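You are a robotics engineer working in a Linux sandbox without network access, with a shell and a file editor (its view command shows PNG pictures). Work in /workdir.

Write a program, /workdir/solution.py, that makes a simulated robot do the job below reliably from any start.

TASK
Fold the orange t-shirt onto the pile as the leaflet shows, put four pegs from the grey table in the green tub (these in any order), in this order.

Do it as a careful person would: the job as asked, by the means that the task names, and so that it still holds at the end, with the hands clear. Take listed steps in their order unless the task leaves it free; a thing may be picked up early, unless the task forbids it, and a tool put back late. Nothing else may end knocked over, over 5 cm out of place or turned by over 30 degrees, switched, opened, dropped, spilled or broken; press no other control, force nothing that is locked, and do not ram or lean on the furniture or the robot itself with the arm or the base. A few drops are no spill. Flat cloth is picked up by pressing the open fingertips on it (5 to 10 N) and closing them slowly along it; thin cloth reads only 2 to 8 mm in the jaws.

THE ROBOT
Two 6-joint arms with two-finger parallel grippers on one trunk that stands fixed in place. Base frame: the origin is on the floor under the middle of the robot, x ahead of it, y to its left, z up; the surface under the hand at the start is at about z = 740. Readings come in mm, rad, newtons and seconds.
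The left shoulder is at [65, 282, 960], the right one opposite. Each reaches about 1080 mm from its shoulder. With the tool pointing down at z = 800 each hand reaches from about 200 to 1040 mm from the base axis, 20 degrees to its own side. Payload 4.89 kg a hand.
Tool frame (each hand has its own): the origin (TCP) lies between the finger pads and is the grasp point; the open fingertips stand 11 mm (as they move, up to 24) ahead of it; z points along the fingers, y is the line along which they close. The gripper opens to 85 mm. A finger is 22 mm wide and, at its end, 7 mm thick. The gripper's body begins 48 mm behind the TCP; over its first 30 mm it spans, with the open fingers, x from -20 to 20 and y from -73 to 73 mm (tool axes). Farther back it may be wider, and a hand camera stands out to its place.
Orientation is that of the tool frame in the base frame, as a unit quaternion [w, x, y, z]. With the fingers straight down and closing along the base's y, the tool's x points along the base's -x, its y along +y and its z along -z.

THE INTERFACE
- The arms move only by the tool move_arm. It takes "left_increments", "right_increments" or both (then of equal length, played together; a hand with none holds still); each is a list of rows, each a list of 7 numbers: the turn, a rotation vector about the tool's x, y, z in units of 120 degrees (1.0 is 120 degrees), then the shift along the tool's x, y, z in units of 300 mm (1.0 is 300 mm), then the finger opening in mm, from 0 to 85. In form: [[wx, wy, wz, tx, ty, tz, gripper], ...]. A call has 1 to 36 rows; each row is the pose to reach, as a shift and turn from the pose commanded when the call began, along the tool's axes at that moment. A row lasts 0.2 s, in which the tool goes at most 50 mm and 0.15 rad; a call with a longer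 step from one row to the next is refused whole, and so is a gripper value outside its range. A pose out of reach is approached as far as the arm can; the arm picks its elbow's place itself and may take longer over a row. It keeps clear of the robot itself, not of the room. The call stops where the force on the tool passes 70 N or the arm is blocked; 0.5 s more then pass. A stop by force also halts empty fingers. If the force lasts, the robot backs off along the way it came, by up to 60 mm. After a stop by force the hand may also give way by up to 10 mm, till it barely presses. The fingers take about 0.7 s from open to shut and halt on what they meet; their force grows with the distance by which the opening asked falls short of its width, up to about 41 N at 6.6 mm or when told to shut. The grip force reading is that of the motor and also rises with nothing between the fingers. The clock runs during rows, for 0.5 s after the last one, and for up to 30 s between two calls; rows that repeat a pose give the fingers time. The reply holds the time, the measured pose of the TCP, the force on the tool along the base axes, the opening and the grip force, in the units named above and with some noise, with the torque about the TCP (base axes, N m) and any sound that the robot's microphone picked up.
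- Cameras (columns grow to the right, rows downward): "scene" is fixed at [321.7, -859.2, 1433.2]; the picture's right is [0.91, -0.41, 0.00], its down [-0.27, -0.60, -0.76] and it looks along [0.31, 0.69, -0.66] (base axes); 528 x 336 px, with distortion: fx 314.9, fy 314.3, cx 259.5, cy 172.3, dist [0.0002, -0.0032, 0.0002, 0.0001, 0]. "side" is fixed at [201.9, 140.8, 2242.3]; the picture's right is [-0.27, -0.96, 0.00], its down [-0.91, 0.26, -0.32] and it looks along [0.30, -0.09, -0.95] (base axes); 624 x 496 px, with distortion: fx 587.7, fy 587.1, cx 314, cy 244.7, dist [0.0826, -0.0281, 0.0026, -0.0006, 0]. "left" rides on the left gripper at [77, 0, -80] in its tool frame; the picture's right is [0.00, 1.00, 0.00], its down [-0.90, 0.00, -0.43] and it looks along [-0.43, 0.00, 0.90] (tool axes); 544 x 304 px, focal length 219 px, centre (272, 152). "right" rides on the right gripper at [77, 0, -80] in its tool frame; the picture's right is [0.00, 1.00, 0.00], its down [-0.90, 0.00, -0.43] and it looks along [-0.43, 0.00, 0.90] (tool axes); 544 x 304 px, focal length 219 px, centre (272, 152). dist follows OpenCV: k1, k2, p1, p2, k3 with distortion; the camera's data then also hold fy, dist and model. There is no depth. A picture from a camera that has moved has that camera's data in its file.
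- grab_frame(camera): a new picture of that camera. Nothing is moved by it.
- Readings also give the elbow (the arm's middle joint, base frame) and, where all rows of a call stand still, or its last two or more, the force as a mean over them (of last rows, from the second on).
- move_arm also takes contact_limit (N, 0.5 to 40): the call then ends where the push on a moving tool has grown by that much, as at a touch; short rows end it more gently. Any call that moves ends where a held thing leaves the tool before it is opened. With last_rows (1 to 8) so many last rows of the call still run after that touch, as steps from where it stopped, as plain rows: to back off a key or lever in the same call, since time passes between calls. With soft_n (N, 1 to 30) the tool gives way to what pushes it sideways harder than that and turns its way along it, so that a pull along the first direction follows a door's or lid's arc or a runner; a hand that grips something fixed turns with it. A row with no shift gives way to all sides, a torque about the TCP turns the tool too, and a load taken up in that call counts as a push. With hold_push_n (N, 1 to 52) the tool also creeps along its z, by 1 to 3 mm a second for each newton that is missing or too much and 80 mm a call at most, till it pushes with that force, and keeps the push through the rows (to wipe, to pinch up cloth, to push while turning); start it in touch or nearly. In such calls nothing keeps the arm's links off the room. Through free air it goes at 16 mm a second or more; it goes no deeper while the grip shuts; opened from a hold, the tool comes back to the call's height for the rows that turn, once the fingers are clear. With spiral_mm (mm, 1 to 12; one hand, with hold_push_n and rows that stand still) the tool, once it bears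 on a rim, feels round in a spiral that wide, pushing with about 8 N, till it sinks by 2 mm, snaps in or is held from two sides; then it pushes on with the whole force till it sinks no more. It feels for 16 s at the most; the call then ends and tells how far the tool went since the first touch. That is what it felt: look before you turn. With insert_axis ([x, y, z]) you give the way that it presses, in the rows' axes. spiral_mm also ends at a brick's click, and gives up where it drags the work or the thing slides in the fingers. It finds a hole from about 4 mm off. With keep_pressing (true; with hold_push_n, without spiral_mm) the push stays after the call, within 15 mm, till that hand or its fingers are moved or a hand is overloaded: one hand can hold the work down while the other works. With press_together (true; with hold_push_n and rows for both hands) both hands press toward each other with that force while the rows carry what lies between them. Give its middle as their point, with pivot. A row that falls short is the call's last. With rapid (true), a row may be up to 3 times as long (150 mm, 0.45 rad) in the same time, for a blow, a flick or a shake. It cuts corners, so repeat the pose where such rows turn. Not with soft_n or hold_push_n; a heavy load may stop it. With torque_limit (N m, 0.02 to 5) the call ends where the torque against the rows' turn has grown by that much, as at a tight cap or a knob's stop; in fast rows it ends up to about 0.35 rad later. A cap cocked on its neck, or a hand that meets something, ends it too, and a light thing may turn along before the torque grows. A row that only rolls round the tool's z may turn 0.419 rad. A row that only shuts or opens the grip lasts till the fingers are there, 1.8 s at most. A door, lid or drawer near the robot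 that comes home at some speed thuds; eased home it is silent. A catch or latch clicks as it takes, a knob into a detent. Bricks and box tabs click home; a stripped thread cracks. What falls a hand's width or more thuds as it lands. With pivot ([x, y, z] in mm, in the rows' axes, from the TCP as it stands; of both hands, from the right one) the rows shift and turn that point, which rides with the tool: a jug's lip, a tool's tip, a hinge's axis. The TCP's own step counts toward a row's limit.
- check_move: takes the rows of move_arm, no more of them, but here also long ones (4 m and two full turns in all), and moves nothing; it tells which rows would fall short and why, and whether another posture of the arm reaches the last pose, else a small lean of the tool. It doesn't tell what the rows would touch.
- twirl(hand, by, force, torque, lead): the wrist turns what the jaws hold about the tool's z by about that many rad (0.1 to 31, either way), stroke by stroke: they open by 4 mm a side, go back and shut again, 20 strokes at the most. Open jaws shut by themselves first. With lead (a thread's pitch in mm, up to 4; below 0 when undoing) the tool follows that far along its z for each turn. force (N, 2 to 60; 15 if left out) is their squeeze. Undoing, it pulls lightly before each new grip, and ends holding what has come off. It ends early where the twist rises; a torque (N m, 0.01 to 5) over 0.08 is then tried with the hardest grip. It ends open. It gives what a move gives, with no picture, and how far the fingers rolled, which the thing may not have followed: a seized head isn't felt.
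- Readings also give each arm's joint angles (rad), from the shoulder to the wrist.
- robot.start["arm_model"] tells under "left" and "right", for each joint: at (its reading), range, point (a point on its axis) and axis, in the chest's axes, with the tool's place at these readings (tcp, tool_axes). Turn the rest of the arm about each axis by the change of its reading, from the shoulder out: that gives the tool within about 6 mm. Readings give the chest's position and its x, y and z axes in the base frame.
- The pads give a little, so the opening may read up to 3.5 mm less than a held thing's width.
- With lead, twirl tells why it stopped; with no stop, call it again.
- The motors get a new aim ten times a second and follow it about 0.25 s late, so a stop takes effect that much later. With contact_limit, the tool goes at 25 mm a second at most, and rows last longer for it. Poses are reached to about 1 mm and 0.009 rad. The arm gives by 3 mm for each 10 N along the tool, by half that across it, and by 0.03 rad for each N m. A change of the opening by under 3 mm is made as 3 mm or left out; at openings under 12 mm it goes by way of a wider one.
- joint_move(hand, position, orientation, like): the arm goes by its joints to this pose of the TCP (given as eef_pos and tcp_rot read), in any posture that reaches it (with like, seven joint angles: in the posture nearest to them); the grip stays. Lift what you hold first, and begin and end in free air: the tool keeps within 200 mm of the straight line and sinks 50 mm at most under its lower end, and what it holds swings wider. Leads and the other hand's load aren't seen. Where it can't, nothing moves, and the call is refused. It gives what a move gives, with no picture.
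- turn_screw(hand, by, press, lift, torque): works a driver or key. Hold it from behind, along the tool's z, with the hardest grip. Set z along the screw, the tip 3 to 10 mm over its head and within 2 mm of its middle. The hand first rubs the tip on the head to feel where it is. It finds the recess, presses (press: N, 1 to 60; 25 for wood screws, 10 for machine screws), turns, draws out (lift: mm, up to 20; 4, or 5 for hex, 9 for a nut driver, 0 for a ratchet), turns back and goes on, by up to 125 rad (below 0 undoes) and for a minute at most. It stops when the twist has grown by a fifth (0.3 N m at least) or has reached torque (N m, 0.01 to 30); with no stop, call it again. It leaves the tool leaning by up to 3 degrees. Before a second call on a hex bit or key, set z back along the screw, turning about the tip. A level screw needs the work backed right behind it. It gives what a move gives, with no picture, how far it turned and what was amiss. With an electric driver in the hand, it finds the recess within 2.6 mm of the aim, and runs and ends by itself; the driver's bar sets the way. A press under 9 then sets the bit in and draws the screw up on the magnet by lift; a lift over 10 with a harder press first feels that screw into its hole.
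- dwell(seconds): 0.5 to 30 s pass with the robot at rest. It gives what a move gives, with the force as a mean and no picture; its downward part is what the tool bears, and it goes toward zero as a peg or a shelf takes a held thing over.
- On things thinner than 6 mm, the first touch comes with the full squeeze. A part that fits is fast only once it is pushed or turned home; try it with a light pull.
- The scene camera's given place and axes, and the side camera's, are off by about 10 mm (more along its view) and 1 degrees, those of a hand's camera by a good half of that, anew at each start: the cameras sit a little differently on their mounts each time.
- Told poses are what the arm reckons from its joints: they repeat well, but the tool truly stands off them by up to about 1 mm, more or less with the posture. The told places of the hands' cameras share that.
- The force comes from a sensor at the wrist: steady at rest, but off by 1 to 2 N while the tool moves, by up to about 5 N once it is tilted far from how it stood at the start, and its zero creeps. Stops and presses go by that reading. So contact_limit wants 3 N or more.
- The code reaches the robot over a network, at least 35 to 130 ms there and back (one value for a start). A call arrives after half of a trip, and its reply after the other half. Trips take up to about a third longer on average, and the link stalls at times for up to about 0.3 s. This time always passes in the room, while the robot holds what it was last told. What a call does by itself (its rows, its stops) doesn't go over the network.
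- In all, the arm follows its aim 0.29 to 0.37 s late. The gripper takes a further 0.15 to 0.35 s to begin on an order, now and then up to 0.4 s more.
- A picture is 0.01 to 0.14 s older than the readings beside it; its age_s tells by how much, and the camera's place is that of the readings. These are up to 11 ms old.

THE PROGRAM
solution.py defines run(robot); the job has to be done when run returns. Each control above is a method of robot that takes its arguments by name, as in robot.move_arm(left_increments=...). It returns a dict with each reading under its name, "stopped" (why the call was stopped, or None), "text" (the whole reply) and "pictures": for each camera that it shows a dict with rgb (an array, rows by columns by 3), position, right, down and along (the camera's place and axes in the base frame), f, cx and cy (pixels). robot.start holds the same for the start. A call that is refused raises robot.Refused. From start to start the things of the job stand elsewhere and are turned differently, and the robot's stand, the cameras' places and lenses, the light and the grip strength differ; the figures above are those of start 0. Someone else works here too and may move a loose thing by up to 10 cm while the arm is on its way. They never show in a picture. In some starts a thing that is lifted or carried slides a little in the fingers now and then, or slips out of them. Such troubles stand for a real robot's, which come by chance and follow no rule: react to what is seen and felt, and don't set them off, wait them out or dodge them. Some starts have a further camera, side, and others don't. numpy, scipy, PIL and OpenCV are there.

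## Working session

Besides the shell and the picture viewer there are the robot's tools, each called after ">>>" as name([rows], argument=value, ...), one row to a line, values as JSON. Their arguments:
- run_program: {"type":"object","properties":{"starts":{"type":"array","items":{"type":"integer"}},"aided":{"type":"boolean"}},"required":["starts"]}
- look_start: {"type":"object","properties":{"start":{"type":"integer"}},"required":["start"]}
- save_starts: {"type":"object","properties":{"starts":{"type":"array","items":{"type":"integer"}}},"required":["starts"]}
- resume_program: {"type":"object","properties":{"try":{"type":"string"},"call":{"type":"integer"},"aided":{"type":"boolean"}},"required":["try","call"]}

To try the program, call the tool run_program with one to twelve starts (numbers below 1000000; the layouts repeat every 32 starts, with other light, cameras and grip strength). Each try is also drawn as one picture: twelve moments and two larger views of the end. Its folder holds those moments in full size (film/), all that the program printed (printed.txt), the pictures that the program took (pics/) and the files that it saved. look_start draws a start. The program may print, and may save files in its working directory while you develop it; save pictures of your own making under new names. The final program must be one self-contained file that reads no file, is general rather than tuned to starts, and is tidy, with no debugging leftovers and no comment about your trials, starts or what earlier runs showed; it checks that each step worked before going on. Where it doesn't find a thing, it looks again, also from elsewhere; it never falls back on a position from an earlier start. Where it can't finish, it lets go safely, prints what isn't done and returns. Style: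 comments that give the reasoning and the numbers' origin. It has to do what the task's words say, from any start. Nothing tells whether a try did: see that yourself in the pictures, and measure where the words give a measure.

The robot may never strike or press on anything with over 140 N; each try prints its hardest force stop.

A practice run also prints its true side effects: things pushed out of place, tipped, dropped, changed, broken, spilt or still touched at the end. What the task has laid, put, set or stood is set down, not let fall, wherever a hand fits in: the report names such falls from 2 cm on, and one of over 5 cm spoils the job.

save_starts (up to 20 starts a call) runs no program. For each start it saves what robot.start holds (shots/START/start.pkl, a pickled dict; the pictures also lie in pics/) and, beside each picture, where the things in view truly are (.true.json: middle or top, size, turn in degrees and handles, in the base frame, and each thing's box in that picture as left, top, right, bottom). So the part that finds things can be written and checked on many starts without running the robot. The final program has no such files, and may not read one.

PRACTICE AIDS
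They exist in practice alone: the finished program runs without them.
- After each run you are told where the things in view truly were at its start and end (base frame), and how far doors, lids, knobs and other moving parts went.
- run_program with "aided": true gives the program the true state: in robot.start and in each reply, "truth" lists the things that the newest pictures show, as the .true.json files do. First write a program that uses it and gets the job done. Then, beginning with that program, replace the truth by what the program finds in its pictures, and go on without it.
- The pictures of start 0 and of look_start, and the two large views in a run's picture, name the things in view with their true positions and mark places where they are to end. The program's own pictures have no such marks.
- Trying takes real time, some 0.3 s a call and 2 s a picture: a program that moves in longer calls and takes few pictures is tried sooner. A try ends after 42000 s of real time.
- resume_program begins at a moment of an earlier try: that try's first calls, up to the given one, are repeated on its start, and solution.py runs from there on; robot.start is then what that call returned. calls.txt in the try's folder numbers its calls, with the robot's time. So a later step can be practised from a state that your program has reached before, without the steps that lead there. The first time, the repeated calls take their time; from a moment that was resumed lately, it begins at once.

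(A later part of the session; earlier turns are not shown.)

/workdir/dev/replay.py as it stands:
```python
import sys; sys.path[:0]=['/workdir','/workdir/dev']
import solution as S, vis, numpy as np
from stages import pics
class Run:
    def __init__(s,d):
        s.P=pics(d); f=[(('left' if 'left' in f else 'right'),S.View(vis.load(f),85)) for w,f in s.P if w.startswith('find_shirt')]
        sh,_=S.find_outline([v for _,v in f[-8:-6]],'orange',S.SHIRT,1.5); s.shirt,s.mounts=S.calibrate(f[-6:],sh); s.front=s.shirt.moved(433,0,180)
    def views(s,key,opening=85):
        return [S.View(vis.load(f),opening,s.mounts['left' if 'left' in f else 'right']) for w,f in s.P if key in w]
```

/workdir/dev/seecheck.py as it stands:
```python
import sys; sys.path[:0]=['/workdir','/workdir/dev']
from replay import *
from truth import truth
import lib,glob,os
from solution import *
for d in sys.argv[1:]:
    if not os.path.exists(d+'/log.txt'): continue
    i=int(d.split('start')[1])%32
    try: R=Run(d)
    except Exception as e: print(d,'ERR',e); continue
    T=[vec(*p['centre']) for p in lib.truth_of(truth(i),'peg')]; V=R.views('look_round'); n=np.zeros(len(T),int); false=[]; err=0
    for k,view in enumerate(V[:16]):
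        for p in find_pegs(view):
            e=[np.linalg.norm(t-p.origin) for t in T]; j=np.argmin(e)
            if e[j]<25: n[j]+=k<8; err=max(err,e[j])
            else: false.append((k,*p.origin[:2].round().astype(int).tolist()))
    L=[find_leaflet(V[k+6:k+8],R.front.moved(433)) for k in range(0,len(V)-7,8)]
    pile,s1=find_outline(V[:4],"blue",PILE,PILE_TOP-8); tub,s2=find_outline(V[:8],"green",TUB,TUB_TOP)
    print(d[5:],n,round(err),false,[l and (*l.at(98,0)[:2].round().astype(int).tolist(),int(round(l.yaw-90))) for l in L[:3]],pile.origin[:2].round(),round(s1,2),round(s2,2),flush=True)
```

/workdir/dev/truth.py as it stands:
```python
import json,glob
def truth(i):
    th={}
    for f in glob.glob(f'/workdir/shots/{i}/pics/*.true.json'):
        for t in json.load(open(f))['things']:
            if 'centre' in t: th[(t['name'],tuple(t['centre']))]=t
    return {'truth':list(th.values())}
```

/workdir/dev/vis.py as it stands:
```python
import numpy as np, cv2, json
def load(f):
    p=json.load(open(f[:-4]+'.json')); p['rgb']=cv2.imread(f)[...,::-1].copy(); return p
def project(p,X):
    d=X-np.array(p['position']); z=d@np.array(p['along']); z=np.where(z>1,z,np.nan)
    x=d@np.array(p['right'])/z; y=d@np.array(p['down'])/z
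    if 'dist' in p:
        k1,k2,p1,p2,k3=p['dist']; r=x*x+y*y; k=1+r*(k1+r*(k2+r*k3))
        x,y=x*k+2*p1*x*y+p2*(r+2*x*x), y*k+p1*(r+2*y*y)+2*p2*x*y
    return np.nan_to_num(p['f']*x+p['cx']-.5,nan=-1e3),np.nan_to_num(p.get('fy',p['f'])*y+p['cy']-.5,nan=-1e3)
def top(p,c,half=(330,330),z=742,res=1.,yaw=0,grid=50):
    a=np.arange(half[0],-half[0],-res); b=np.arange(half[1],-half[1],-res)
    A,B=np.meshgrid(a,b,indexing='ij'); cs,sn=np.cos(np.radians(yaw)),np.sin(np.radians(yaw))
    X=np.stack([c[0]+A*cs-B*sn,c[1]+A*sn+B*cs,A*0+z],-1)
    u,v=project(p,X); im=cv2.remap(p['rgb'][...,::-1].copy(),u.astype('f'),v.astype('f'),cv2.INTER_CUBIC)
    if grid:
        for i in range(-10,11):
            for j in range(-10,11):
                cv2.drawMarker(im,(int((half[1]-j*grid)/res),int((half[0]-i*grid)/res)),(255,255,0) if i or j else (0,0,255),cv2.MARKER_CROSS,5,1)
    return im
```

```bash
cd /workdir; cat src/e_shirt.py
```

```text
# --------------------------------------------------------------------------------------- shirt

# A place on the cloth's edge, and the level direction that leads off the cloth there.
Spot = namedtuple("Spot", "point out")
# A pinch: the inner finger stands `depth` within the edge, and the outer one, set just outside,
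# sweeps the edge up to it. The thicker the cloth, the more the hand leans to the outer finger,
# which has to reach the table. `least` is the width that tells cloth from empty jaws.
Pinch = namedtuple("Pinch", "depth opening lean least")
# The hanging packet is set down this far past the pile's middle, so 40 mm past its edge.
TOUCH_DOWN = 155
SHEET, LAYERS, BUNDLE = Pinch(28, 32, 3, 1.5), Pinch(28, 34, 5, 2.0), Pinch(30, 42, 12, 4.0)


def on_edge(views, point, out, span=30):
    """The spot where the shirt is seen to end along `out`, near `point`; unseen, `point` itself."""
    return Spot(point + out * np.nan_to_num(edge_offset(views, point, out, span)), out)


def pinch_poses(spots, pinch, others):
    """The poses from which the pinches start, with the lowest corner 1 mm above the table.

    Where reach or the other arm calls for a lean, it goes mostly about the line of closing, as
    both fingers then still touch. A lean that lifts the outer finger counts most.
    """

    def leaned(x):
        poses = {}
        for (hand, (point, out)), (aside, more) in zip(spots.items(), x.reshape(-1, 2)):
            axes = turn(upright(hand, out)[:, 1], aside) @ upright(hand, out, pinch.lean + more)
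            tip = level(point + out * (pinch.opening / 2 - pinch.depth), 1)
            poses[hand] = resting(tip, axes, pinch.opening)
        return poses

    def amiss(x):
        poses = leaned(x)
        shut = {hand: closing(pose, spots[hand].out, 0) for hand, pose in poses.items()}
        return np.minimum(shortfalls(poses, others), shortfalls(shut, others))

    def faults(x):
        return np.r_[x[::2] / 10, np.maximum(x[1::2] / 6, -x[1::2] / 3), amiss(x)]

    # Close to its shoulder a hand may lean either way, and is started on that which lifts its camera.
    cramped = [np.linalg.norm((spot.point - shoulder(hand))[:2]) < 230 for hand, spot in spots.items()]
    x = least_squares(faults, np.outer(cramped, (15.0, 0)).ravel(), max_nfev=60).x
    if amiss(x).min() < -5:
        raise Trouble("the shirt's edge is out of reach")
    return leaned(x)


def closing(pose, out, opening):
    """The pose at a smaller opening, with the inner finger where it was and the lower one too."""
    y, half = outward(pose, out), (pose.opening - opening) / 2
    return pose_at(pose.tip - half * vec(y[0], y[1], abs(y[2])), pose.axes, opening)


def backed(pose, distance):
    return pose._replace(place=pose.place - distance * pose.axes[:, 2])


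def take_hold(work, spots, pinch, z=1.5, find_edge=HANDS):
    """Pinches the cloth at each hand's spot, whose edge lies z high. Gives the points held."""
    arms, held = work.arms, {}
    for attempt in range(4):
        todo = {hand: spot for hand, spot in spots.items() if hand not in held}
        down = pinch_poses(todo, pinch, arms.pose)
        work.travel({hand: backed(pose, 55) for hand, pose in down.items()}, 55 if attempt else 90)
        for hand, (point, out) in todo.items():
            view = arms.view(hand)
            if hand in find_edge:
                off = edge_offset([view], level(point, z), out, 25)
                if np.isnan(off):
                    raise Miss("the shirt's edge is not where it was")
                # After a miss the fingers take a little more, then a little less.
                todo[hand] = Spot(point + out * (off + (0, -3, 3, -6)[attempt]), out)
        down = pinch_poses(todo, pinch, arms.pose)
        arms.go({hand: [backed(pose, 30), backed(pose, 8), pose] for hand, pose in down.items()},
                apart=None)
        openings = pinch.opening * np.r_[1, 1, np.linspace(1, 0, 9)[1:], 0, 0]
        arms.go({hand: [closing(pose, todo[hand].out, opening) for opening in openings]
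                 for hand, pose in down.items()}, apart=None, hold_push_n=7)
        held.update({hand: spot.point - spot.out * pinch.depth for hand, spot in todo.items()
                     if arms.width(hand) >= pinch.least})
        if len(held) == len(spots):
            return held
        arms.go({hand: [pose, backed(pose, 30)] for hand, pose in down.items() if hand not in held},
                apart=None)
    if held:
        release(work, {hand: spots[hand].out for hand in held})
    raise Miss("the cloth won't be pinched")


def outward(pose, out):
    return pose.axes[:, 1] * np.sign(pose.axes[:, 1] @ out)


def release(work, outs, opening=36):
    """Lets the cloth go: the finger on its side stays put while the other one opens, then the
    hand rises off the edge and rights itself."""
    ways = {}
    for hand, out in outs.items():
        pose = work.arms.pose[hand]
        y = outward(pose, out)
        shift, slant = (y + 2 * UP * max(0, -y[2])) * opening / 2, np.degrees(np.arcsin(-y[2]))
        ways[hand] = [Pose(pose.place + shift * f, pose.axes, opening) for f in (0.1, 0.3, 0.6, 1)]
        for z in (8, 18, 30, 45, 60, 75, 90):
            axes = turn(np.cross(UP, out), -np.clip(slant, 0, 0.22 * z)) @ pose.axes
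            ways[hand].append(pose_at(pose.tip + shift + UP * z + out * min(z, 25), axes, opening))
    work.arms.go(ways)


def stroke_off(work, hand, frame):
    """Lets the thick fold go, strokes out its dent, and makes way to the hand's own side.

    The squeezed layers may cling to the inner fingertip. They come off as both fingers back away
    from them, and else as the fingers shut in the air. Only then does the hand stroke toward the
    robot, at the height of the packet's top, where it barely presses.
    """
    pose = work.arms.pose[hand]
    a, b, low = frame.local(pose.tip - UP * pose.droop)
    top, way = PILE_TOP + 22, []
    for run, aside, z, opening in (
            *[(0, 0, low, opening) for opening in (4, 10, 18, 30, 30)], (0, 0, top, 30),
            (0, 0, top + 10, 30), (0, 0, top + 26, 30), *[(0, 0, top + 26, 0)] * 4,
            *[(run, 0, top, 0) for run in range(0, 41, 8)], (45, 0, top + 15, 0),
            (45, 5, top + 40, 30), (35, 40, top + 70, 30), (0, 110, top + 80, 30)):
        way.append(resting(frame.at(a - run, b + SIDE[hand] * aside, z), pose.axes, opening))
    work.arms.go({hand: way})


def plan_landing(work):
    """How far to the left to lay the turned shirt. Its sleeves come between pile and tub, and get
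    up to the 40 mm of room that a hand needs."""
    front, things = work.front, work.room().data
    things = things[(things[:, 2] == TABLE) & (front.local(things)[:, 0] < SHIRT_LENGTH)]

    def merit(b):
        return min(40, -depth_in(SHIRT, front.moved(-8, b), things).max()) - 0.05 * abs(b)

    return max(range(-100, 101, 5), key=merit)


def spread(work, spots):
    """Lifts the shirt by its hem till it hangs free, swings it toward the robot and draws it out
    again over its front, which pulls it smooth. The hem ends at the far side."""
    front, shift = work.front, plan_landing(work)
    held = take_hold(work, spots, SHEET)
    # The hands keep the turn that they pinched with, as a twisted corner lays the shirt askew.
    axes = {hand: turn(front.v, 3) @ work.arms.pose[hand].axes for hand in HANDS}

    def carry(*path, **options):
        """Each point: the hem's a and z, the hands' lean, and the share of the way across."""
        ways = {hand: [] for hand in HANDS}
        for (a, z, lean, share), hand in product(path, HANDS):
            from_neck, across, _ = work.shirt.local(held[hand])
            ends = front.local(held[hand])[1], SIDE[hand] * abs(across) + shift
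            tip = front.at(a - SHIRT_LENGTH + from_neck, np.interp(share, (0, 1), ends), z)
            ways[hand].append(resting(tip, turn(front.v, lean) @ axes[hand]))
        work.arms.go(ways, **options)

    hem = front.local(work.shirt.at(SHIRT_LENGTH, 0))[0]
    carry(((hem + 386) / 2, 200, 0, 0), (358, 370, 0, 0.5), (358, 475, 0, 1))
    # The swing is brisk, so that the sleeves fly out instead of being trodden under.
    carry((8, 475, 0, 1), (228, 230, 0, 1), speed=640, rapid=True)
    carry((228, 230, 0, 1), (390, 33, 15, 1), (430, 4, 20, 1))
    release(work, {hand: front.u for hand in HANDS})
    work.shirt = front.moved(-8, shift)


def turn_face_down(work, _):
    """Step 1, by the hem's corners."""
    hem = work.shirt.moved(SHIRT_LENGTH, 0, 180)
    spread(work, {hand: Spot(hem.at(0, side * (SHIRT_HALF - 13)), -hem.u)
                  for hand, side in SIDE.items()})


def shake_out(work, views):
    """Spreads the turned shirt again if it doesn't lie flat; tells whether it did so.

    Flat, its body is all plain orange; a pleat or the chest print take over 50 square cm of that.
    A turned-back sleeve does no harm, as it ends up inside.
    """
    shirt = work.shirt
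    grid = shirt.at(np.arange(0, SHIRT_LENGTH, 10)[:, None], np.arange(-160, 161, 10), 2)
    inside = depth_in(SHIRT, shirt, grid.reshape(-1, 3)) > 10
    if np.sum(inside & (seen(views, "orange", grid).ravel() < 0.5)) < 25:
        return False
    spots = {}
    for hand, side in SIDE.items():
        flank = on_edge(views, shirt.at(SHIRT_LENGTH - 70, side * SHIRT_HALF, 2), side * shirt.v, 50)
        spots[hand] = on_edge(views, flank.point + 50 * shirt.u - 18 * flank.out, shirt.u, 50)
    spread(work, spots)
    return True


def sleeve_spot(work, views, side, hand):
    """Where to pinch a sleeve, and whether that is on its edge.

    Best is the cuff, near the sleeve's tip. Where the hand has no room there, or has to lean so
    that its outer finger is in the air, it goes down the cuff, to the upper edge, or farther in.
    """
    shirt = work.shirt
    tip, end = (shirt.at(a, side * b, 1.5) for a, b in (SLEEVE_TIP, CUFF_END))
    down, room = unit(end - tip), work.room()
    out = np.cross(UP, down) * side
    if np.isnan(edge_offset(views, tip + 30 * down, out, 30)):
        # The sleeve is turned over, so it is taken at the fold that makes its outer edge.
        tip, down, out = shirt.at(85, side * 205, 3), shirt.u, side * shirt.v
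    else:
        tip = on_edge(views, tip - 30 * out, -down).point + 30 * out
    tip = on_edge(views, tip + 30 * down, out, 50).point - 30 * down
    choices = [(Spot(tip + down * along, out), True) for along in (13, 30, 50, 70)]
    choices += [(Spot(tip - out * along, -down), True) for along in (14, 25)]
    choices += [(Spot(tip + down * along - out * inset, out), False)
                for inset, along in product((20, 40, 60), (13, 30, 50))]
    for spot, at_edge in choices:
        pose = pinch_poses({hand: spot}, SHEET, {})[hand]
        if clearance(room, hand, pose) > 2 and outward(pose, spot.out)[2] < 0.04:
            return spot, at_edge
    raise Trouble("a hand can't get at the sleeve")


def flap_way(shirt, side, hand, held, out):
    """The arc on which a held point goes over the fold line, and `out` as it ends up.

    The arc is flatter than a half circle, lest the shirt be lifted. The hand turns with the edge
    and leans by 40 degrees to lay it down. The fold's bend takes up some 10 mm of cloth, less
    what the thick shoulder end spreads later on.
    """
    a, b, _ = shirt.local(held)
    line = PILE_HALF + np.interp(a, (100, 375), (2, 0))
    radius, swing = side * b - line, 2 * side * np.degrees(np.arcsin(out @ shirt.u))
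    laid = out - 2 * shirt.v * (out @ shirt.v)
    way = []
    for f in np.linspace(0, 1, 11)[1:]:
        tip = shirt.at(a, side * (line + radius * np.cos(np.pi * f)),
                       2 + 0.8 * radius * np.sin(np.pi * f) + 11 * f)
        axes = turn(np.cross(UP, laid), 40 * f) @ turn(UP, swing * f) @ upright(hand, out)
        way.append(pose_at(tip, axes))
    return way, laid


def fold_side(work, views, side):
    """Steps 2 and 3: the hand of that side takes the flank near the hem, the other the sleeve."""
    shirt = work.shirt
    far, near = HANDS[::side]
    flank = on_edge(views, shirt.at(SHIRT_LENGTH - 58, side * SHIRT_HALF, 1.5), side * shirt.v)
    sleeve, at_edge = sleeve_spot(work, views, side, near)
    spots = {near: sleeve, far: flank}
    held = take_hold(work, spots, SHEET, find_edge=HANDS if at_edge else [far])
    arcs = {hand: flap_way(shirt, side, hand, held[hand], spots[hand].out) for hand in HANDS}
    work.arms.go({hand: way for hand, (way, _) in arcs.items()}, speed=200)
    release(work, {hand: laid for hand, (_, laid) in arcs.items()})


def end_spots(work, views, a, b, z):
    """Two spots, b to either side of the middle, on the shirt's far edge, which is near `a`."""
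    return {hand: on_edge(views, work.shirt.at(a, side * b, z), work.shirt.u)
            for hand, side in SIDE.items()}


def fold_hem(work, views):
    """Step 4, first half: the hem goes up to the collar."""
    shirt = work.shirt
    held = take_hold(work, end_spots(work, views, SHIRT_LENGTH, 68, 4), LAYERS, 4)
    ways = {hand: [] for hand in HANDS}
    for f, hand in product(np.linspace(0, 1, 13)[1:], HANDS):
        # The bend takes up cloth: the fold's outside comes 7 mm short of the arc's middle.
        a, b, _ = shirt.local(held[hand])
        middle = PILE_LENGTH + COLLAR_TIP + 7 + 3
        tip = shirt.at(middle + (a - middle) * np.cos(np.pi * f), b,
                       2 + 0.7 * (a - middle) * np.sin(np.pi * f) + 14 * f)
        ways[hand].append(pose_at(tip, upright(hand, shirt.u, -35 * f)))
    work.arms.go(ways, speed=220)
    release(work, {hand: -shirt.u for hand in HANDS})


def see_pile(work):
    for place in ((-70, 0, 340, 0), (-110, -60, 480, 0)):
        views = work.look(work.pile, place, hands=[nearer_hand(work.pile)])
        pile, share = find_outline(views, "blue", PILE, PILE_TOP - 8)
        if share > 0.7:
            work.pile = pile
            return
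    raise Trouble("the pile is not to be seen")


def slide_pile(work, a, b):
    """Slides the whole pile along (a) or across (b). Two open fingertips push its lowest shirt,
    which keeps it straight; the hand leans by 25 degrees to keep off the upper ones."""
    pile, hand, distance = work.pile, nearer_hand(work.pile), np.hypot(a, b)
    way = unit(a * pile.u + b * pile.v)
    edge = pile.origin - way * ((PILE_LENGTH / 2 if a else PILE_HALF) + 10)
    axes = turn(np.cross(way, UP), 25) @ upright(hand, np.cross(UP, way))

    def behind(pushed, z=8):
        return pose_at(level(edge + way * pushed, z), axes, 85)

    work.stand_by(*(other for other in HANDS if other != hand))
    work.travel({hand: behind(-35)})
    work.arms.go({hand: [behind(distance)]}, speed=60)
    work.arms.go({hand: [behind(distance - 25), behind(distance - 50, 110)]})
    work.pile = pile.moved(a, b)


def over(hand, frame, a, b, z, lean=0):
    return pose_at(frame.at(a, b, z), upright(hand, frame.u, lean))


def push_into_reach(work):
    """The shortest push (a, b) of the pile, over free table, after which both hands get past its
    far edge without leaning too much to hold the packet."""
    pile, work.pile = work.pile, None
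    things, work.pile = work.room(block(PACKET, work.shirt, 0)).data, pile
    things = things[things[:, 2] == TABLE]

    def reached(frame):
        poses = {hand: over(hand, frame, TOUCH_DOWN, 70 * side, PILE_TOP + 220)
                 for hand, side in SIDE.items()}
        return all(spare_reach(hand, pose) > -2 and tilt(pose) < 55
                   for hand, pose in eased(poses, {}).items())

    if reached(pile):
        return vec(0, 0)
    for distance, way in product(range(10, 201, 10), (vec(-1, 0), vec(0, 1), vec(0, -1))):
        # 10 mm more make sure; 50 mm beyond that are for the hand that pushes it back.
        swept = (pile.moved(*way * d) for d in np.linspace(0, distance + 60, 4))
        if reached(pile.moved(*way * distance)) and all(
                depth_in(PILE, frame, things).max() < -10 for frame in swept):
            return way * (distance + 10)
    raise Trouble("the pile is out of reach")


def lay_on_pile(work, views):
    """Steps 4 and 5. Lifted by its fold the packet hangs collar down, its front away from the
    robot. The collar is set down past the pile's far edge and drawn on, and the fold is laid
    toward the robot: that turns the packet over and leaves it taut."""
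    shirt, pile, length = work.shirt, work.pile, PILE_LENGTH + COLLAR_TIP
    held = take_hold(work, end_spots(work, views, length, 70, 8), BUNDLE, 8)
    lifts, lays = {}, {}
    for hand in HANDS:
        a, b, _ = shirt.local(held[hand])
        lifts[hand] = [over(hand, shirt, along, b, z, lean) for along, z, lean in
                       ((170, 40, 12), (130, 130, 8), (60, 200, 0), (50, 280, 0))]
        # The packet's middle is to come over the pile's middle. As the left hand leans more, the
        # packet falls some 3 mm to that side.
        end = (length + COLLAR_TIP) / 2 - a - 4
        lays[hand] = [over(hand, pile, along, b - 2, PILE_TOP + z) for along, z in
                      ((TOUCH_DOWN, 238), (TOUCH_DOWN, 180), (60, 125), (end + 48, 55), (end, 24))]
    # The last 10 mm go straight down: fingertips that press while they slide catch in the cloth.
    for hand, pose in eased({hand: way[-1] for hand, way in lays.items()}, {}).items():
        lays[hand][-1:] = [resting(pose.tip - UP * down, pose.axes) for down in (0, 10)]
    work.arms.go(lifts, speed=200)
    work.arms.go(lays, speed=200)
    # The hand on the pile's side goes first, as the other arm lies across its way.
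    for hand in sorted(HANDS, key=lambda hand: hand != nearer_hand(pile)):
        stroke_off(work, hand, pile)
    work.pile_top = PILE_TOP + 35


def misfit_on_pile(work):
    """How far the shirt's near, far, right and left edges stand out over the pile's."""
    work.stand_by(*HANDS)
    views = work.look(work.pile, (-70, 0, 400, 0), hands=[nearer_hand(work.pile)])
    found = [work.pile.local(patch) for patch in patches(views, "orange", PILE_TOP + 12, 1.5)]
    found = [points for points in found if np.abs(points.mean(0)[:2]).max() < PILE_HALF]
    if not found:
        raise Trouble("the shirt does not lie on the pile")
    a, b, _ = found[0].T
    return vec(-a.min(), a.max(), -b.min(), b.max()) - np.repeat([PILE_LENGTH / 2, PILE_HALF], 2)


def attempt(work, step, *shape):
    """Does a step once the shirt shows the shape that it starts from; after a miss, anew."""
    for _ in range(2):
        try:
            return step(work, work.see_shirt(*shape))
        except Miss as miss:
            print(f"Looking again, because {miss}.")
    return step(work, work.see_shirt(*shape))


def fold_shirt(work):
    attempt(work, turn_face_down, SHIRT, 1.5)
    for _ in range(2):
        if not attempt(work, shake_out, SHIRT, 1.5, 0.3):
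            break
    attempt(work, partial(fold_side, side=1), SHIRT, 1.5)
    attempt(work, partial(fold_side, side=-1), outline_of(OPEN_SIDE, FOLDED_SIDE), 4, 0.45)
    attempt(work, fold_hem, STRIP, 4)
    # It takes both hands to lay the packet without a pleat, so a far pile is fetched nearer for
    # the while. The shirt can't be dragged into place instead: the one under it would go along.
    see_pile(work)
    home = work.pile
    for _ in range(3):
        push = push_into_reach(work)
        if push.any():
            slide_pile(work, *push)
            see_pile(work)
    attempt(work, lay_on_pile, PACKET, 10)
    misfit = misfit_on_pile(work)
    print("The shirt's edges (near, far, right, left) are off the pile's by", misfit.round(), "mm.")
    if work.pile is not home:
        for way in np.eye(2):
            push = way * work.pile.local(home.origin)[:2]
            if np.linalg.norm(push) > 15:
                slide_pile(work, *push)
        misfit_on_pile(work)
```

```bash
cd /workdir; cat src/f_pegs.py; cat dev/o_log.py
```

```text
# ---------------------------------------------------------------------------------------- pegs

# Places in the tub as (a, b, turn, height): two side by side on its floor, with room for a
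# finger between them, and two across those. Farther out the knuckles would meet the rim.
TUB_PLACES = ((0, 16, 0, 3), (0, -16, 0, 3), (20, 0, 45, 19), (-20, 0, 45, 19))
PEG_OPENING = 40


def peg_grasp(work, hand, peg):
    """The most upright pose at the peg that the arm reaches and that has room; None if none has.

    A lean along the peg costs little. A lean across it lifts one finger and counts double.
    """
    others = [block(PEG, p, PEG_TOP) for p in work.pegs if np.linalg.norm(p.origin - peg.origin) > 12]
    room, best, least = work.room(*others, pegs=False), None, np.inf
    for along, across, a in product(range(-45, 46, 5), range(-25, 26, 5), (0, 15, -15)):
        cost = abs(along) + 2 * abs(across) + 0.5 * abs(a)
        axes = turn(peg.v, along) @ upright(hand, peg.v, across)
        pose = pose_at(peg.at(a, 0, 2 + 11 * abs(axes[2, 0]) + 14 * abs(axes[2, 1])), axes, PEG_OPENING)
        if cost < least and spare_reach(hand, pose) > 4:
            margin = clearance(room, hand, pose)
            cost += 3 * max(0, 15 - margin)
            if margin > 0 and cost < least:
                best, least = pose, cost
    return best


def pick_peg(work, hand, peg):
    """Takes a peg and lifts it. Gives the pose of the grasp and the peg's frame."""
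    arms = work.arms
    for _ in range(3):
        # From close above, the peg is measured again, till it is where the hand was bound for.
        grasp = peg_grasp(work, hand, peg)
        if grasp is None:
            raise Trouble("a peg can't be reached")
        work.travel({hand: backed(grasp, 70)._replace(opening=60)})
        expected, found = peg.origin, find_pegs(arms.view(hand))
        peg = min(found, key=lambda p: np.linalg.norm(p.origin - expected), default=None)
        if peg is None or np.linalg.norm(peg.origin - expected) > 120:
            raise Trouble("a peg is not where it was")
        work.pegs = [peg] + [p for p in work.pegs if np.linalg.norm(p.origin - expected) > 12]
        if np.linalg.norm(peg.origin - expected) < 12:
            break
    grasp = peg_grasp(work, hand, peg)
    if grasp is None:
        raise Trouble("a peg can't be reached")
    arms.go({hand: [backed(grasp, 22)] * 2})
    arms.go({hand: [grasp]}, contact_limit=8)
    arms.go({hand: [arms.pose[hand]._replace(opening=0.0)] * 4})
    if not 9 < arms.width(hand) < 20:
        raise Trouble("the fingers missed a peg")
    grasp = arms.pose[hand]
    work.pegs.remove(peg)
    arms.go({hand: [backed(grasp, 45)]}, speed=150)
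    return grasp, peg


def holding(hand, grasp, peg, place, z):
    """The pose that has the peg at `place` and z higher than it lay, by a turn about the upright."""
    poses = []
    for yaw in (place.yaw - peg.yaw, place.yaw - peg.yaw + 180):
        spin = turn(UP, yaw)
        poses.append(pose_at(place.origin + spin @ (grasp.tip - peg.origin) + UP * z, spin @ grasp.axes))
    return max(poses, key=lambda pose: pose.axes[:, 0] @ vec(-1, 0.6 * SIDE[hand], 0))


def carry_peg(work, hand, goal):
    """Carries low, and round the pile: a peg that slips then falls on the table, and not far."""
    vias = [work.front.at(a, b) for a, b in product((60, 220, 380), range(-600, 601, 150))]
    work.arms.travel({hand: goal}, work.room(block(PILE * 1.2, work.pile, 130)), 80, vias)
    if work.arms.width(hand) < 9:
        raise Trouble("a peg slipped from the fingers")


def set_down(work, hand, pose):
    """Lowers the peg till it touches, at most 6 mm past `pose`, and lets it go there. If it
    touches over 25 mm too early it is on the tub's rim, and is kept."""
    arms = work.arms
    arms.go({hand: [pose._replace(place=pose.place - 6 * UP)]}, contact_limit=4)
    if arms.pose[hand].place[2] > pose.place[2] + 25:
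        return False
    down = arms.pose[hand]._replace(opening=26.0)
    arms.go({hand: [down] * 4 + [pose_at(level(down.tip, 110), down.axes, 26.0)]}, speed=150)
    return True


def pass_on(work, hand, peg):
    """Lays a peg on the free place where the shirt was, within easy reach of both hands."""
    grasp, peg = pick_peg(work, hand, peg)
    room = work.room()
    places = [Frame(work.front.at(a, b), peg.yaw + yaw)
              for a, b, yaw in product((120, 200, 280), (-100, 0, 100), range(0, 180, 45))]

    def fit(place):
        pose = holding(hand, grasp, peg, place, 25)
        straight = [pose_at(place.origin, upright(h, place.v)) for h in HANDS]
        return (min(clearance(room, hand, pose), spare_reach(hand, pose),
                    *(spare_reach(h, p) for h, p in zip(HANDS, straight))) - 0.1 * tilt(pose))

    place = max(places, key=fit)
    carry_peg(work, hand, holding(hand, grasp, peg, place, 15))
    if not set_down(work, hand, holding(hand, grasp, peg, place, 0)):
        raise Trouble("something lies where a peg was to be set down")
    work.pegs.append(place)
    work.stand_by(hand)
    return place


def put_in_tub(work, hand, peg, slot):
    grasp, peg = pick_peg(work, hand, peg)
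    a, b, yaw, z = slot
    for _ in range(4):
        # The tub is measured from above the place; if it has moved, the hand follows it.
        expected = work.tub
        carry_peg(work, hand, holding(hand, grasp, peg, expected.moved(a, b, yaw), 85))
        work.tub, share = fit_outline([work.arms.view(hand)], "green", TUB, expected, TUB_TOP)
        if share < 0.35:
            work.tub = expected
            above = work.front.moved(*work.front.local(expected.origin)[:2]).at(-40, 0, 300)
            carry_peg(work, hand, pose_at(above, upright(hand, work.front.v)))
            tub, share = find_outline([work.arms.view(hand)], "green", TUB, TUB_TOP)
            work.tub = tub if share > 0.4 else expected
        elif np.linalg.norm(work.tub.origin - expected.origin) < 15:
            place = work.tub.moved(a, b, yaw)
            work.arms.go({hand: [holding(hand, grasp, peg, place, TUB_TOP + 12)]})
            if set_down(work, hand, holding(hand, grasp, peg, place, z)):
                return
    raise Trouble("a peg can't be set down in the tub")


def move_peg(work, peg, slot):
    """The hand next to the tub puts the peg in. A peg that this hand can't take upright is first
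    passed on, since a leaning hand doesn't fit into the tub."""
    filler = nearer_hand(work.tub)
    grasps = {hand: peg_grasp(work, hand, peg) for hand in HANDS}
    leans = {hand: np.inf if grasp is None else tilt(grasp) for hand, grasp in grasps.items()}
    if leans[filler] > 8:
        hand = min(HANDS, key=leans.get)
        if hand != filler:
            work.stand_by(filler)
        peg = pass_on(work, hand, peg)
    put_in_tub(work, filler, peg, slot)


def clear_pegs(work):
    """Puts the pegs in the tub; gives how many went in. After a trouble it looks round anew."""
    count = 0
    for shift in (0, 60, 0, -40, 0, 60, 0, -40):
        work.look_round(shift)
        if count >= 4 and not work.pegs:
            break
        try:
            work.stand_by(*HANDS)
            while work.pegs:
                peg = min(work.pegs, key=lambda p: np.linalg.norm(p.origin - work.tub.origin))
                move_peg(work, peg, TUB_PLACES[min(count, 3)])
                count += 1
        except Trouble as trouble:
            print(f"Looking again, because {trouble}.")
            work.let_go()
    return count


def run(robot):
    work, left = Workplace(robot), "The shirt is not on the pile and the pegs are not in the tub"
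    try:
        work.find_shirt()
        work.find_things()
        fold_shirt(work)
        left = "Not all pegs are in the tub"
        count = clear_pegs(work)
        if count < 4 or work.pegs:
            raise Trouble(f"{count} went in and {len(work.pegs)} lie on the table")
        print("The shirt is on the pile and the pegs are in the tub.")
    except (Trouble, robot.Refused) as trouble:
        print(f"{left}: {trouble}.")
        try:
            work.let_go()
        except (Trouble, robot.Refused) as trouble:
            print(f"The hands could not be drawn clear: {trouble}.")


import traceback as _tb, time as _time
_LOG = []
def _where():
    n = [f.name for f in _tb.extract_stack() if f.filename.endswith("solution.py")]
    return ".".join(x for x in n if x not in ("run", "go", "fold_shirt", "clear_pegs", "_where", "_go", "_note", "_run", "_view"))
def _note(*a):
    with open("log.txt", "a") as f: print(*a, file=f)
_go0 = Arms.go
_N = [0, _time.time()]
def _go(self, ways, *a, **o):
    try:
        _go0(self, ways, *a, **o)
    finally:
        r = self.reply
        _note(f"{r['t']:.1f} {_time.time()-_N[1]:.0f}s", _where(), *[f"{h[0]} tip{np.round(self.pose[h].tip - vec(0,0,TABLE)).astype(int)} err{np.round(vec(*r[h+'_eef_pos'])-ways[h][-1].place,1) if ways[h][-1] else None} w{r[h+'_grip_width']} f{np.round(r[h+'_contact_force']).astype(int)}" for h in ways], r.get("stopped") or "",
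              [l for l in r.get("text", "").split("\n") if l and not l.startswith(("t:", "left_", "right_", "chest", "left joints", "right joints"))] or "")
Arms.go = _go
_view0 = Arms.view
def _view(self, hand):
    v = _view0(self, hand); _N[0] += 1; _note("   pic", _N[0], hand, _where()); return v
Arms.view = _view
_misfit0 = misfit_on_pile
def misfit_on_pile(work):
    g = work.robot.grab_frame; last = {}
    class R:
        def __getattr__(s, k): return getattr(work.robot, k)
        def grab_frame(s, **k): last["r"] = r = g(**k); return r
    work.arms.robot = R()
    try:
        m = _misfit0(work)
    finally:
        work.arms.robot = work.robot
    _note("PILE", work.pile.origin.round(1), round(work.pile.yaw, 1), "misfit", m.round())
    for t in last["r"].get("truth", []):
        if "shirt" in t["name"]: _note("TRUTH", t)
    _oblique(work)
    return m
def _oblique(work):
    try:
        work.stand_by(*HANDS)
        for hand, d in (("left", vec(0, 1, 0)),):
            axes = turn(np.cross(UP, d), 50) @ np.c_[d, np.cross(-UP, d), -UP]
            work.travel({hand: pose_at(work.pile.origin + d * 215 + UP * 45, axes, 85)}); work.arms.view(hand)
    except Trouble as t: _note("no oblique", t)
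```

```bash
cd /workdir; cat dev/shape.py dev/finals.py; cat runs/029_start18/printed.txt | tail -20; grep -n "peg\|look_round" runs/029_start18/log.txt | cut -c1-220 | head -90
```

```text
import sys; sys.path[:0]=['/workdir','/workdir/dev']
from replay import *
from vis import top, load
import cv2
I=lambda L:' '.join('--' if np.isnan(x) else '%3d'%int(round(x)) for x in L)
rows=[]
for s in sys.argv[2:]:
    d=f'runs/{sys.argv[1]}_start{s}'
    w=Run(d); A=w.views('see_shirt'); F=[f for x,f in w.P if 'see_shirt' in x]; front=w.front
    w.shirt,sh=S.find_outline(A[2:4],'orange',S.SHIRT,1.5,[front.yaw]); print(s,round(sh,2),front.local(w.shirt.origin).round()[:2],round(w.shirt.yaw-front.yaw,1))
    ims=[]
    for name,out,z,i in (('strip',S.STRIP,4,-4),('packet',S.PACKET,10,-2)):
        V=A[i:len(A)+i+2]; fr,sh=S.fit_outline(V,'orange',out,w.shirt,z); L=out[:,0].max()
        print('   ',name.ljust(6),round(sh,2),' | '.join(I([94.5+S.edge_offset(V,fr.at(a,d*94.5,z),d*fr.v,30) for a in np.linspace(30,L-15,7)]) for d in (1,-1)),'end',I([L+S.edge_offset(V,fr.at(L,b,z),fr.u,30) for b in (70,0,-70)]),'turn %.1f'%(fr.yaw-w.shirt.yaw), w.shirt.local(fr.origin)[:2].round())
        im=top(load(F[i]),fr.at(L/2,0)[:2],(L/2+35,125),740+z,1.5,fr.yaw,grid=0); ims.append(im)
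        for b in (-94.5,94.5): cv2.line(im,(int((125+b)/1.5),0),(int((125+b)/1.5),400),(255,0,0),1)
    im=np.vstack(ims); cv2.putText(im,s,(3,14),0,.5,(0,0,0),1); rows.append(im)
cv2.imwrite('/tmp/a.png',np.hstack(rows))
import sys; sys.path[:0]=['/workdir','/workdir/dev']
from stages import *
import re,ast
out,run=sys.argv[1:3]; ims=[]
for s in sys.argv[3:]:
    d=f'runs/{run}_start{s}'; P=pics(d); L=open(d+'/log.txt').read().split('\n')
    T=[ast.literal_eval(l[6:]) for l in L if l.startswith('TRUTH')]; l=[l for l in L if l.startswith('PILE')]
    if not l: continue
    n=list(map(float,re.findall(r'-?[\d.]+',l[-1]))); c,yaw=n[:2],n[3]
    f=[f for w,f in P if 'misfit' in w and 'oblique' not in w][-1]; im=top(load(f),c,(150,135),798,1.,yaw,grid=0); cv2.rectangle(im,(135-94,150-114),(135+94,150+114),(255,0,0),1)
    o=[f for w,f in P if 'oblique' in w]; ob=cv2.resize(cv2.imread(o[-1])[20:200,120:424],(270,160)) if o else np.zeros((160,270,3),'u1')
    t=[t for t in T if 'orange' in t['name']]; txt=s
    if t:
        t=t[-1]; R=np.array([[np.cos(np.radians(yaw)),-np.sin(np.radians(yaw))],[np.sin(np.radians(yaw)),np.cos(np.radians(yaw))]])
        print(s,'top',t['top_z'],'corners',((np.array(t['corners'])[:,:2]-c)@R).round().astype(int).tolist(),'hem',[((np.array(p[:2])-c)@R).round().astype(int).tolist()+[int(p[2])] for p in t['own_corners'][:2]],'misfit',n[4:]); txt+=f" top {t['top_z']:.0f}"
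    cv2.putText(im,txt,(3,14),0,.5,(0,0,0),1); ims.append(np.vstack([im,ob]))
k=min(len(ims),6 if len(ims)>8 else 4 if len(ims)>6 else 6)
while len(ims)%k: ims.append(ims[0]*0)
cv2.imwrite(out,np.vstack([np.hstack(ims[i:i+k]) for i in range(0,len(ims),k)]))
The shirt's edges (near, far, right, left) are off the pile's by [2. 4. 3. 2.] mm.
Looking again, because a peg is not where it was.
Looking again, because a peg can't be reached.
The shirt is on the pile and the pegs are in the tub.
13:14.1 35s find_things.look_round.look.travel.travel l tip[554 435 365] err[-0.1  0.6  0.2] w85.2 f[ 1 -1 -1] r tip[ 598 -404  365] err[ 0.3  0.  -0. ] w85.2 f[0 0 0]  
14:   pic 9 left find_things.look_round.look
15:   pic 10 right find_things.look_round.look
16:17.0 41s find_things.look_round.look.travel.travel l tip[764 446 365] err[ 0.  -0.1  0.1] w85.2 f[ 1 -1 -1] r tip[ 808 -393  365] err[0.  0.2 0.7] w85.2 f[0 0 1]  
17:   pic 11 left find_things.look_round.look
18:   pic 12 right find_things.look_round.look
19:19.8 49s find_things.look_round.look.travel.travel l tip[974 457 365] err[-0.2 -0.5 -0.7] w85.2 f[1 1 0] r tip[1018 -382  365] err[-0.  -0.  -1.3] w85.2 f[0 0 0]  
20:   pic 13 left find_things.look_round.look
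21:   pic 14 right find_things.look_round.look
22:22.5 56s find_things.look_round.look.travel.travel l tip[938 174 365] err[-0.4 -0.1  0.6] w85.2 f[2 0 0] r tip[ 953 -105  365] err[0.  1.  0.6] w85.2 f[0 0 0]  
23:   pic 15 left find_things.look_round.look
24:   pic 16 right find_things.look_round.look
95:169.8 3264s look_round.look.travel.travel l tip[554 435 365] err[ 0.5  0.9 -0.3] w85.2 f[ 1 -1  0] r tip[ 598 -404  365] err[-0.  -0.2  0.1] w85.2 f[0 0 0]  
96:   pic 42 left look_round.look
97:   pic 43 right look_round.look
98:172.7 3274s look_round.look.travel.travel l tip[764 446 365] err[ 0.3 -0.1 -0. ] w85.2 f[1 0 0] r tip[ 808 -393  365] err[-0.1  0.4  0.3] w85.2 f[0 0 0]  
99:   pic 44 left look_round.look
100:   pic 45 right look_round.look
101:175.5 3283s look_round.look.travel.travel l tip[974 457 365] err[-0.  -0.4 -0.8] w85.2 f[ 0  0 -1] r tip[1018 -382  365] err[ 0.6  0.4 -0.6] w85.2 f[-1  0  0]  
102:   pic 46 left look_round.look
103:   pic 47 right look_round.look
104:178.3 3293s look_round.look.travel.travel l tip[938 174 365] err[-0.2 -0.2  0.4] w85.2 f[1 0 1] r tip[ 953 -105  365] err[-1.4  0.5  0.8] w85.2 f[-1  0  0]  
105:   pic 48 left look_round.look
106:   pic 49 right look_round.look
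108:185.4 3313s move_peg.put_in_tub.pick_peg.travel.travel l tip[702 589  76] err[-0.   0.2  0.2] w60.0 f[0 0 0]  
109:   pic 50 left move_peg.put_in_tub.pick_peg
110:187.0 3319s move_peg.put_in_tub.pick_peg l tip[704 594  24] err[ 0.2 -0.1  0.2] w40.0 f[1 0 0]  
111:188.6 3323s move_peg.put_in_tub.pick_peg l tip[704 594   2] err[ 0.2 -0.5  0.4] w40.0 f[1 0 0]  
112:190.7 3329s move_peg.put_in_tub.pick_peg l tip[704 594   1] err[0. 0. 0.] w16.1 f[1 0 0]  
113:191.9 3333s move_peg.put_in_tub.pick_peg l tip[705 594  46] err[-0.6 -0.3 -0.7] w16.1 f[1 0 0]  
114:197.1 3354s move_peg.put_in_tub.carry_peg.travel l tip[575 411  86] err[-1.9  0.4 -1.2] w16.1 f[ 2  0 -1]  
115:   pic 51 left move_peg.put_in_tub
116:198.1 3360s move_peg.put_in_tub l tip[575 408  68] err[1.2 0.1 0.2] w16.1 f[1 0 0]  
117:201.7 3372s move_peg.put_in_tub.set_down l tip[577 407   4] err[ 1.2 -0.   6.5] w16.1 f[0 0 1] stopped in row 2 (left hand): the force on the tool changed by as much as was asked; the commanded pose now lies on the r
118:204.5 3378s move_peg.put_in_tub.set_down l tip[577 407 110] err[-0.7 -0.2  0.6] w25.9 f[ 0  0 -1]  
119:209.3 3390s move_peg.put_in_tub.pick_peg.travel.travel l tip[850 298  76] err[0.3 1.7 0.5] w60.4 f[1 0 0]  
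120:   pic 52 left move_peg.put_in_tub.pick_peg
121:210.9 3396s move_peg.put_in_tub.pick_peg l tip[852 301  24] err[-0.5  0.  -0.2] w40.4 f[0 1 0]  
122:212.5 3401s move_peg.put_in_tub.pick_peg l tip[852 301   2] err[-0.4 -0.2 -0. ] w40.4 f[2 0 0]  
123:214.6 3408s move_peg.put_in_tub.pick_peg l tip[852 301   0] err[0. 0. 0.] w16.1 f[1 0 0]  
124:215.8 3412s move_peg.put_in_tub.pick_peg l tip[852 301  45] err[ 0.   0.3 -0.2] w16.1 f[ 1  0 -1]  
125:221.4 3436s move_peg.put_in_tub.carry_peg.travel l tip[545 401  85] err[ 0.4  1.2 -0.7] w16.1 f[ 1  0 -1]  
126:   pic 53 left move_peg.put_in_tub
127:222.5 3442s move_peg.put_in_tub l tip[545 400  67] err[ 0.9 -0.5  0.2] w16.1 f[1 0 0]  
128:226.1 3454s move_peg.put_in_tub.set_down l tip[545 401   4] err[0.5 0.1 6.9] w16.1 f[1 0 1] stopped in row 2 (left hand): the force on the tool changed by as much as was asked; the commanded pose now lies on the row'
129:229.2 3464s move_peg.put_in_tub.set_down l tip[545 401 110] err[0.1 0.6 0.1] w25.9 f[0 0 0]  
130:232.8 3472s move_peg.stand_by.travel.travel l tip[570 396 220] err[0.2 0.1 0. ] w60.0 f[ 1  0 -1]  
131:236.2 3480s move_peg.pass_on.pick_peg.travel.travel r tip[1058 -406   66] err[ 0.8  0.2 -0.6] w60.4 f[-1  0  0]  
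132:   pic 54 right move_peg.pass_on.pick_peg
135:243.3 3497s look_round.look.travel.travel l tip[498 372 365] err[ 0.1  1.1 -0. ] w85.2 f[ 1 -1 -1] r tip[ 535 -347  365] err[ 0.1 -1.4  0.3] w84.8 f[-1  0  0]  
136:   pic 55 left look_round.look
137:   pic 56 right look_round.look
138:245.9 3504s look_round.look.travel.travel l tip[707 383 365] err[-0.1 -0.5 -0.7] w85.2 f[ 0 -1  1] r tip[ 745 -336  365] err[ 0.1  0.6 -1. ] w84.8 f[-1  0  0]  
139:   pic 57 left look_round.look
140:   pic 58 right look_round.look
141:248.8 3514s look_round.look.travel.travel l tip[917 394 365] err[ 0.3 -0.3  0.5] w85.2 f[0 0 0] r tip[ 955 -325  365] err[-0.2  0.4  0.3] w84.8 f[-1  0  0]  
142:   pic 59 left look_round.look
143:   pic 60 right look_round.look
144:251.6 3524s look_round.look.travel.travel l tip[882 111 365] err[-1.  0.  2.] w85.2 f[2 1 0] r tip[890 -48 365] err[-0.9 -0.5  0.5] w84.8 f[-1  0  0]  
145:   pic 61 left look_round.look
146:   pic 62 right look_round.look
148:258.1 3544s move_peg.stand_by.travel.travel l tip[570 396 220] err[ 0.5 -0.1 -1.9] w60.0 f[ 0  0 -1]  
149:261.5 3554s move_peg.pass_on.pick_peg.travel.travel r tip[1058 -405   66] err[0.6 1.2 0.3] w60.4 f[-1  0  1]  
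150:   pic 63 right move_peg.pass_on.pick_peg
151:263.3 3560s move_peg.pass_on.pick_peg r tip[1093 -381   29] err[ 0.5  0.3 -0.5] w40.4 f[-1 -1  0]  
152:264.9 3566s move_peg.pass_on.pick_peg r tip[1107 -377   13] err[0.1 0.2 0.9] w40.4 f[-2 -1  2]  
153:267.0 3575s move_peg.pass_on.pick_peg r tip[1108 -376   12] err[ 0.3 -0.6 -1.4] w16.1 f[-1  0  0]  
154:268.1 3582s move_peg.pass_on.pick_peg r tip[1081 -385   47] err[-0.3 -0.1 -1.1] w16.1 f[-1 -1  0]  
155:275.2 3626s move_peg.pass_on.carry_peg.travel r tip[556 -96  27] err[-0.6 -0.3 -4.1] w16.1 f[-1  0  0]  
156:276.8 3635s move_peg.pass_on.set_down r tip[556 -97  10] err[-0.1 -0.6  3.9] w16.1 f[0 0 2] stopped in row 1 (right hand): the force on the tool changed by as much as was asked; the commanded pose now lies on the row
157:279.6 3645s move_peg.pass_on.set_down r tip[556 -97 110] err[0.8 0.9 0.2] w25.9 f[-1 -1  0]  
158:282.3 3654s move_peg.pass_on.stand_by.travel.travel r tip[ 610 -363  220] err[ 1.4  0.5 -0.1] w60.4 f[-1  0  0]  
159:286.1 3666s move_peg.put_in_tub.pick_peg.travel.travel l tip[565 -85  76] err[-0.1 -0.8 -0.8] w60.0 f[ 1 -1  0]  
160:   pic 64 left move_peg.put_in_tub.pick_peg
161:287.8 3673s move_peg.put_in_tub.pick_peg l tip[564 -92  24] err[-0.   0.2 -0.8] w40.0 f[1 0 0]  
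162:289.4 3678s move_peg.put_in_tub.pick_peg l tip[563 -91   2] err[-0.2  0.3 -0.2] w40.0 f[1 0 0]  
163:291.5 3688s move_peg.put_in_tub.pick_peg l tip[563 -91   0] err[0.  0.  0.1] w16.1 f[1 0 0]  
164:292.8 3694s move_peg.put_in_tub.pick_peg l tip[564 -91  45] err[ 0.1 -0.2 -0.1] w16.1 f[ 1 -1 -1]  
165:296.0 3712s move_peg.put_in_tub.carry_peg.travel l tip[565 387  85] err[ 1.3  0.8 -0.5] w16.1 f[1 0 0]  
166:   pic 65 left move_peg.put_in_tub
167:297.0 3720s move_peg.put_in_tub l tip[568 385  67] err[ 0.4 -0.8  0.3] w16.1 f[ 0  0 -1]  
168:300.0 3739s move_peg.put_in_tub.set_down l tip[568 385  20] err[ 0.3 -0.7  7.1] w16.1 f[ 2 -1  1] stopped in row 2 (left hand): the force on the tool changed by as much as was asked; the commanded pose now lies on th
169:302.5 3749s move_peg.put_in_tub.set_down l tip[568 385 110] err[ 0.1  0.4 -0.3] w25.9 f[ 0  0 -1]  
170:304.9 3756s look_round.look.travel.travel l tip[554 435 365] err[-0.2  0.9 -0.4] w84.8 f[ 1 -1 -1] r tip[ 598 -404  365] err[1.4 1.1 0.5] w84.8 f[-1  0  0]  
171:   pic 66 left look_round.look
172:   pic 67 right look_round.look
173:307.6 3767s look_round.look.travel.travel l tip[764 446 365] err[ 0.6 -0.2 -0.3] w84.8 f[ 1 -1  0] r tip[ 808 -393  365] err[ 0.1  0.1 -1.3] w84.8 f[-1  0  1]  
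174:   pic 68 left look_round.look
175:   pic 69 right look_round.look
176:310.5 3777s look_round.look.travel.travel l tip[974 457 365] err[-0.8 -0.8  1.6] w84.8 f[0 0 0] r tip[1018 -382  365] err[-0.4  1.  -0.4] w84.8 f[-1  0  0]  
```

```bash
cd /workdir; python dev/finals.py /tmp/a.png 029 11 43 6 14 18 23 2 28 29 30 1; python dev/seecheck.py runs/029_start* 2>&1 | cut -c1-250 | tail -60
```

```text
11 top 813.0 corners [[97, 112], [-113, 106], [-111, -85], [92, -87]] hem [[74, 70, 783], [58, -49, 788]] misfit [5.0, -1.0, -4.0, 23.0]
43 top 813.0 corners [[106, 101], [-115, 97], [-106, -81], [107, -89]] hem [[64, 72, 791], [79, -56, 787]] misfit [1.0, 10.0, -2.0, 15.0]
6 top 817.0 corners [[90, -89], [80, 110], [-126, 88], [-110, -95]] hem [[66, 47, 795], [76, -58, 788]] misfit [13.0, -5.0, 3.0, 17.0]
14 top 812.0 corners [[99, -96], [99, 100], [-114, 92], [-114, -90]] hem [[64, 72, 785], [71, -53, 786]] misfit [7.0, 4.0, 1.0, 10.0]
18 top 813.0 corners [[104, -89], [101, 90], [-110, 88], [-115, -84]] hem [[72, 52, 784], [74, -50, 786]] misfit [2.0, 4.0, 3.0, 2.0]
23 top 816.0 corners [[99, -89], [98, 94], [-110, 89], [-109, -93]] hem [[88, 56, 792], [76, -44, 792]] misfit [0.0, 3.0, 2.0, 5.0]
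2 top 811.0 corners [[102, 93], [-112, 95], [-120, -88], [97, -110]] hem [[72, 61, 786], [65, -59, 786]] misfit [7.0, 4.0, 16.0, 7.0]
28 top 810.0 corners [[100, 90], [-113, 94], [-122, -87], [94, -102]] hem [[74, 52, 786], [66, -59, 786]] misfit [6.0, 0.0, 6.0, 3.0]
29 top 812.0 corners [[98, -102], [98, 99], [-111, 95], [-113, -88]] hem [[69, 62, 785], [71, -67, 786]] misfit [6.0, 3.0, 10.0, 7.0]
30 top 811.0 corners [[101, 93], [-115, 91], [-117, -89], [99, -96]] hem [[67, 74, 785], [69, -52, 786]] misfit [6.0, 4.0, 2.0, 9.0]
1 top 811.0 corners [[103, -93], [94, 107], [-124, 81], [-112, -88]] hem [[66, 69, 784], [60, -60, 787]] misfit [8.0, 5.0, 4.0, 11.0]
029_start1 [1 4 2 3] 10 [] [(891, -143, -98), (892, -142, -98), (892, -141, -98)] [ 422. -545.] 1.0 1.0
029_start11 [3 1 2 2] 10 [] [(829, -285, -83), (830, -286, -83), (832, -290, -83)] [ 376. -685.] 1.0 1.0
029_start14 [2 3 2 1] 12 [] [(996, -59, -86), (996, -59, -86), (996, -58, -86)] [ 520. -427.] 1.0 0.98
029_start15 [2 2 2 2] 10 [] [(1079, -12, -79)] [ 554. -342.] 1.0 1.0
029_start18 [2 1 1 3] 9 [] [(1027, -31, -87), (1027, -31, -87), (1027, -29, -87)] [ 677. -405.] 1.0 1.0
029_start2 [4 4 2 4] 9 [] [(891, -65, -83), (890, -61, -83), (891, -64, -83)] [ 420. -457.] 1.0 1.0
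029_start23 [1 2 2 2] 10 [] [(1084, 102, -85), (1085, 102, -85), (1084, 103, -85)] [ 647. -307.] 1.0 1.0
029_start28 [1 2 1 2] 9 [] [(1000, 170, -87), (999, 171, -87), (1000, 177, -88)] [ 521. -307.] 1.0 1.0
029_start29 [2 5 5 2] 10 [] [(964, -10, -90), (963, -10, -90), (962, -8, -90)] [ 567. -428.] 1.0 1.0
029_start30 [2 1 5 3] 12 [] [(1068, -27, -80), (1068, -27, -80), (1069, -31, -79)] [ 597. -359.] 1.0 1.0
029_start43 [3 1 3 3] 17 [] [(830, -287, -82), (830, -287, -82), (832, -290, -82)] [ 377. -687.] 1.0 1.0
029_start6 [4 2 2 4] 12 [] [(807, -69, -90), (807, -69, -90), (808, -69, -90)] [ 418. -464.] 1.0 1.0
```

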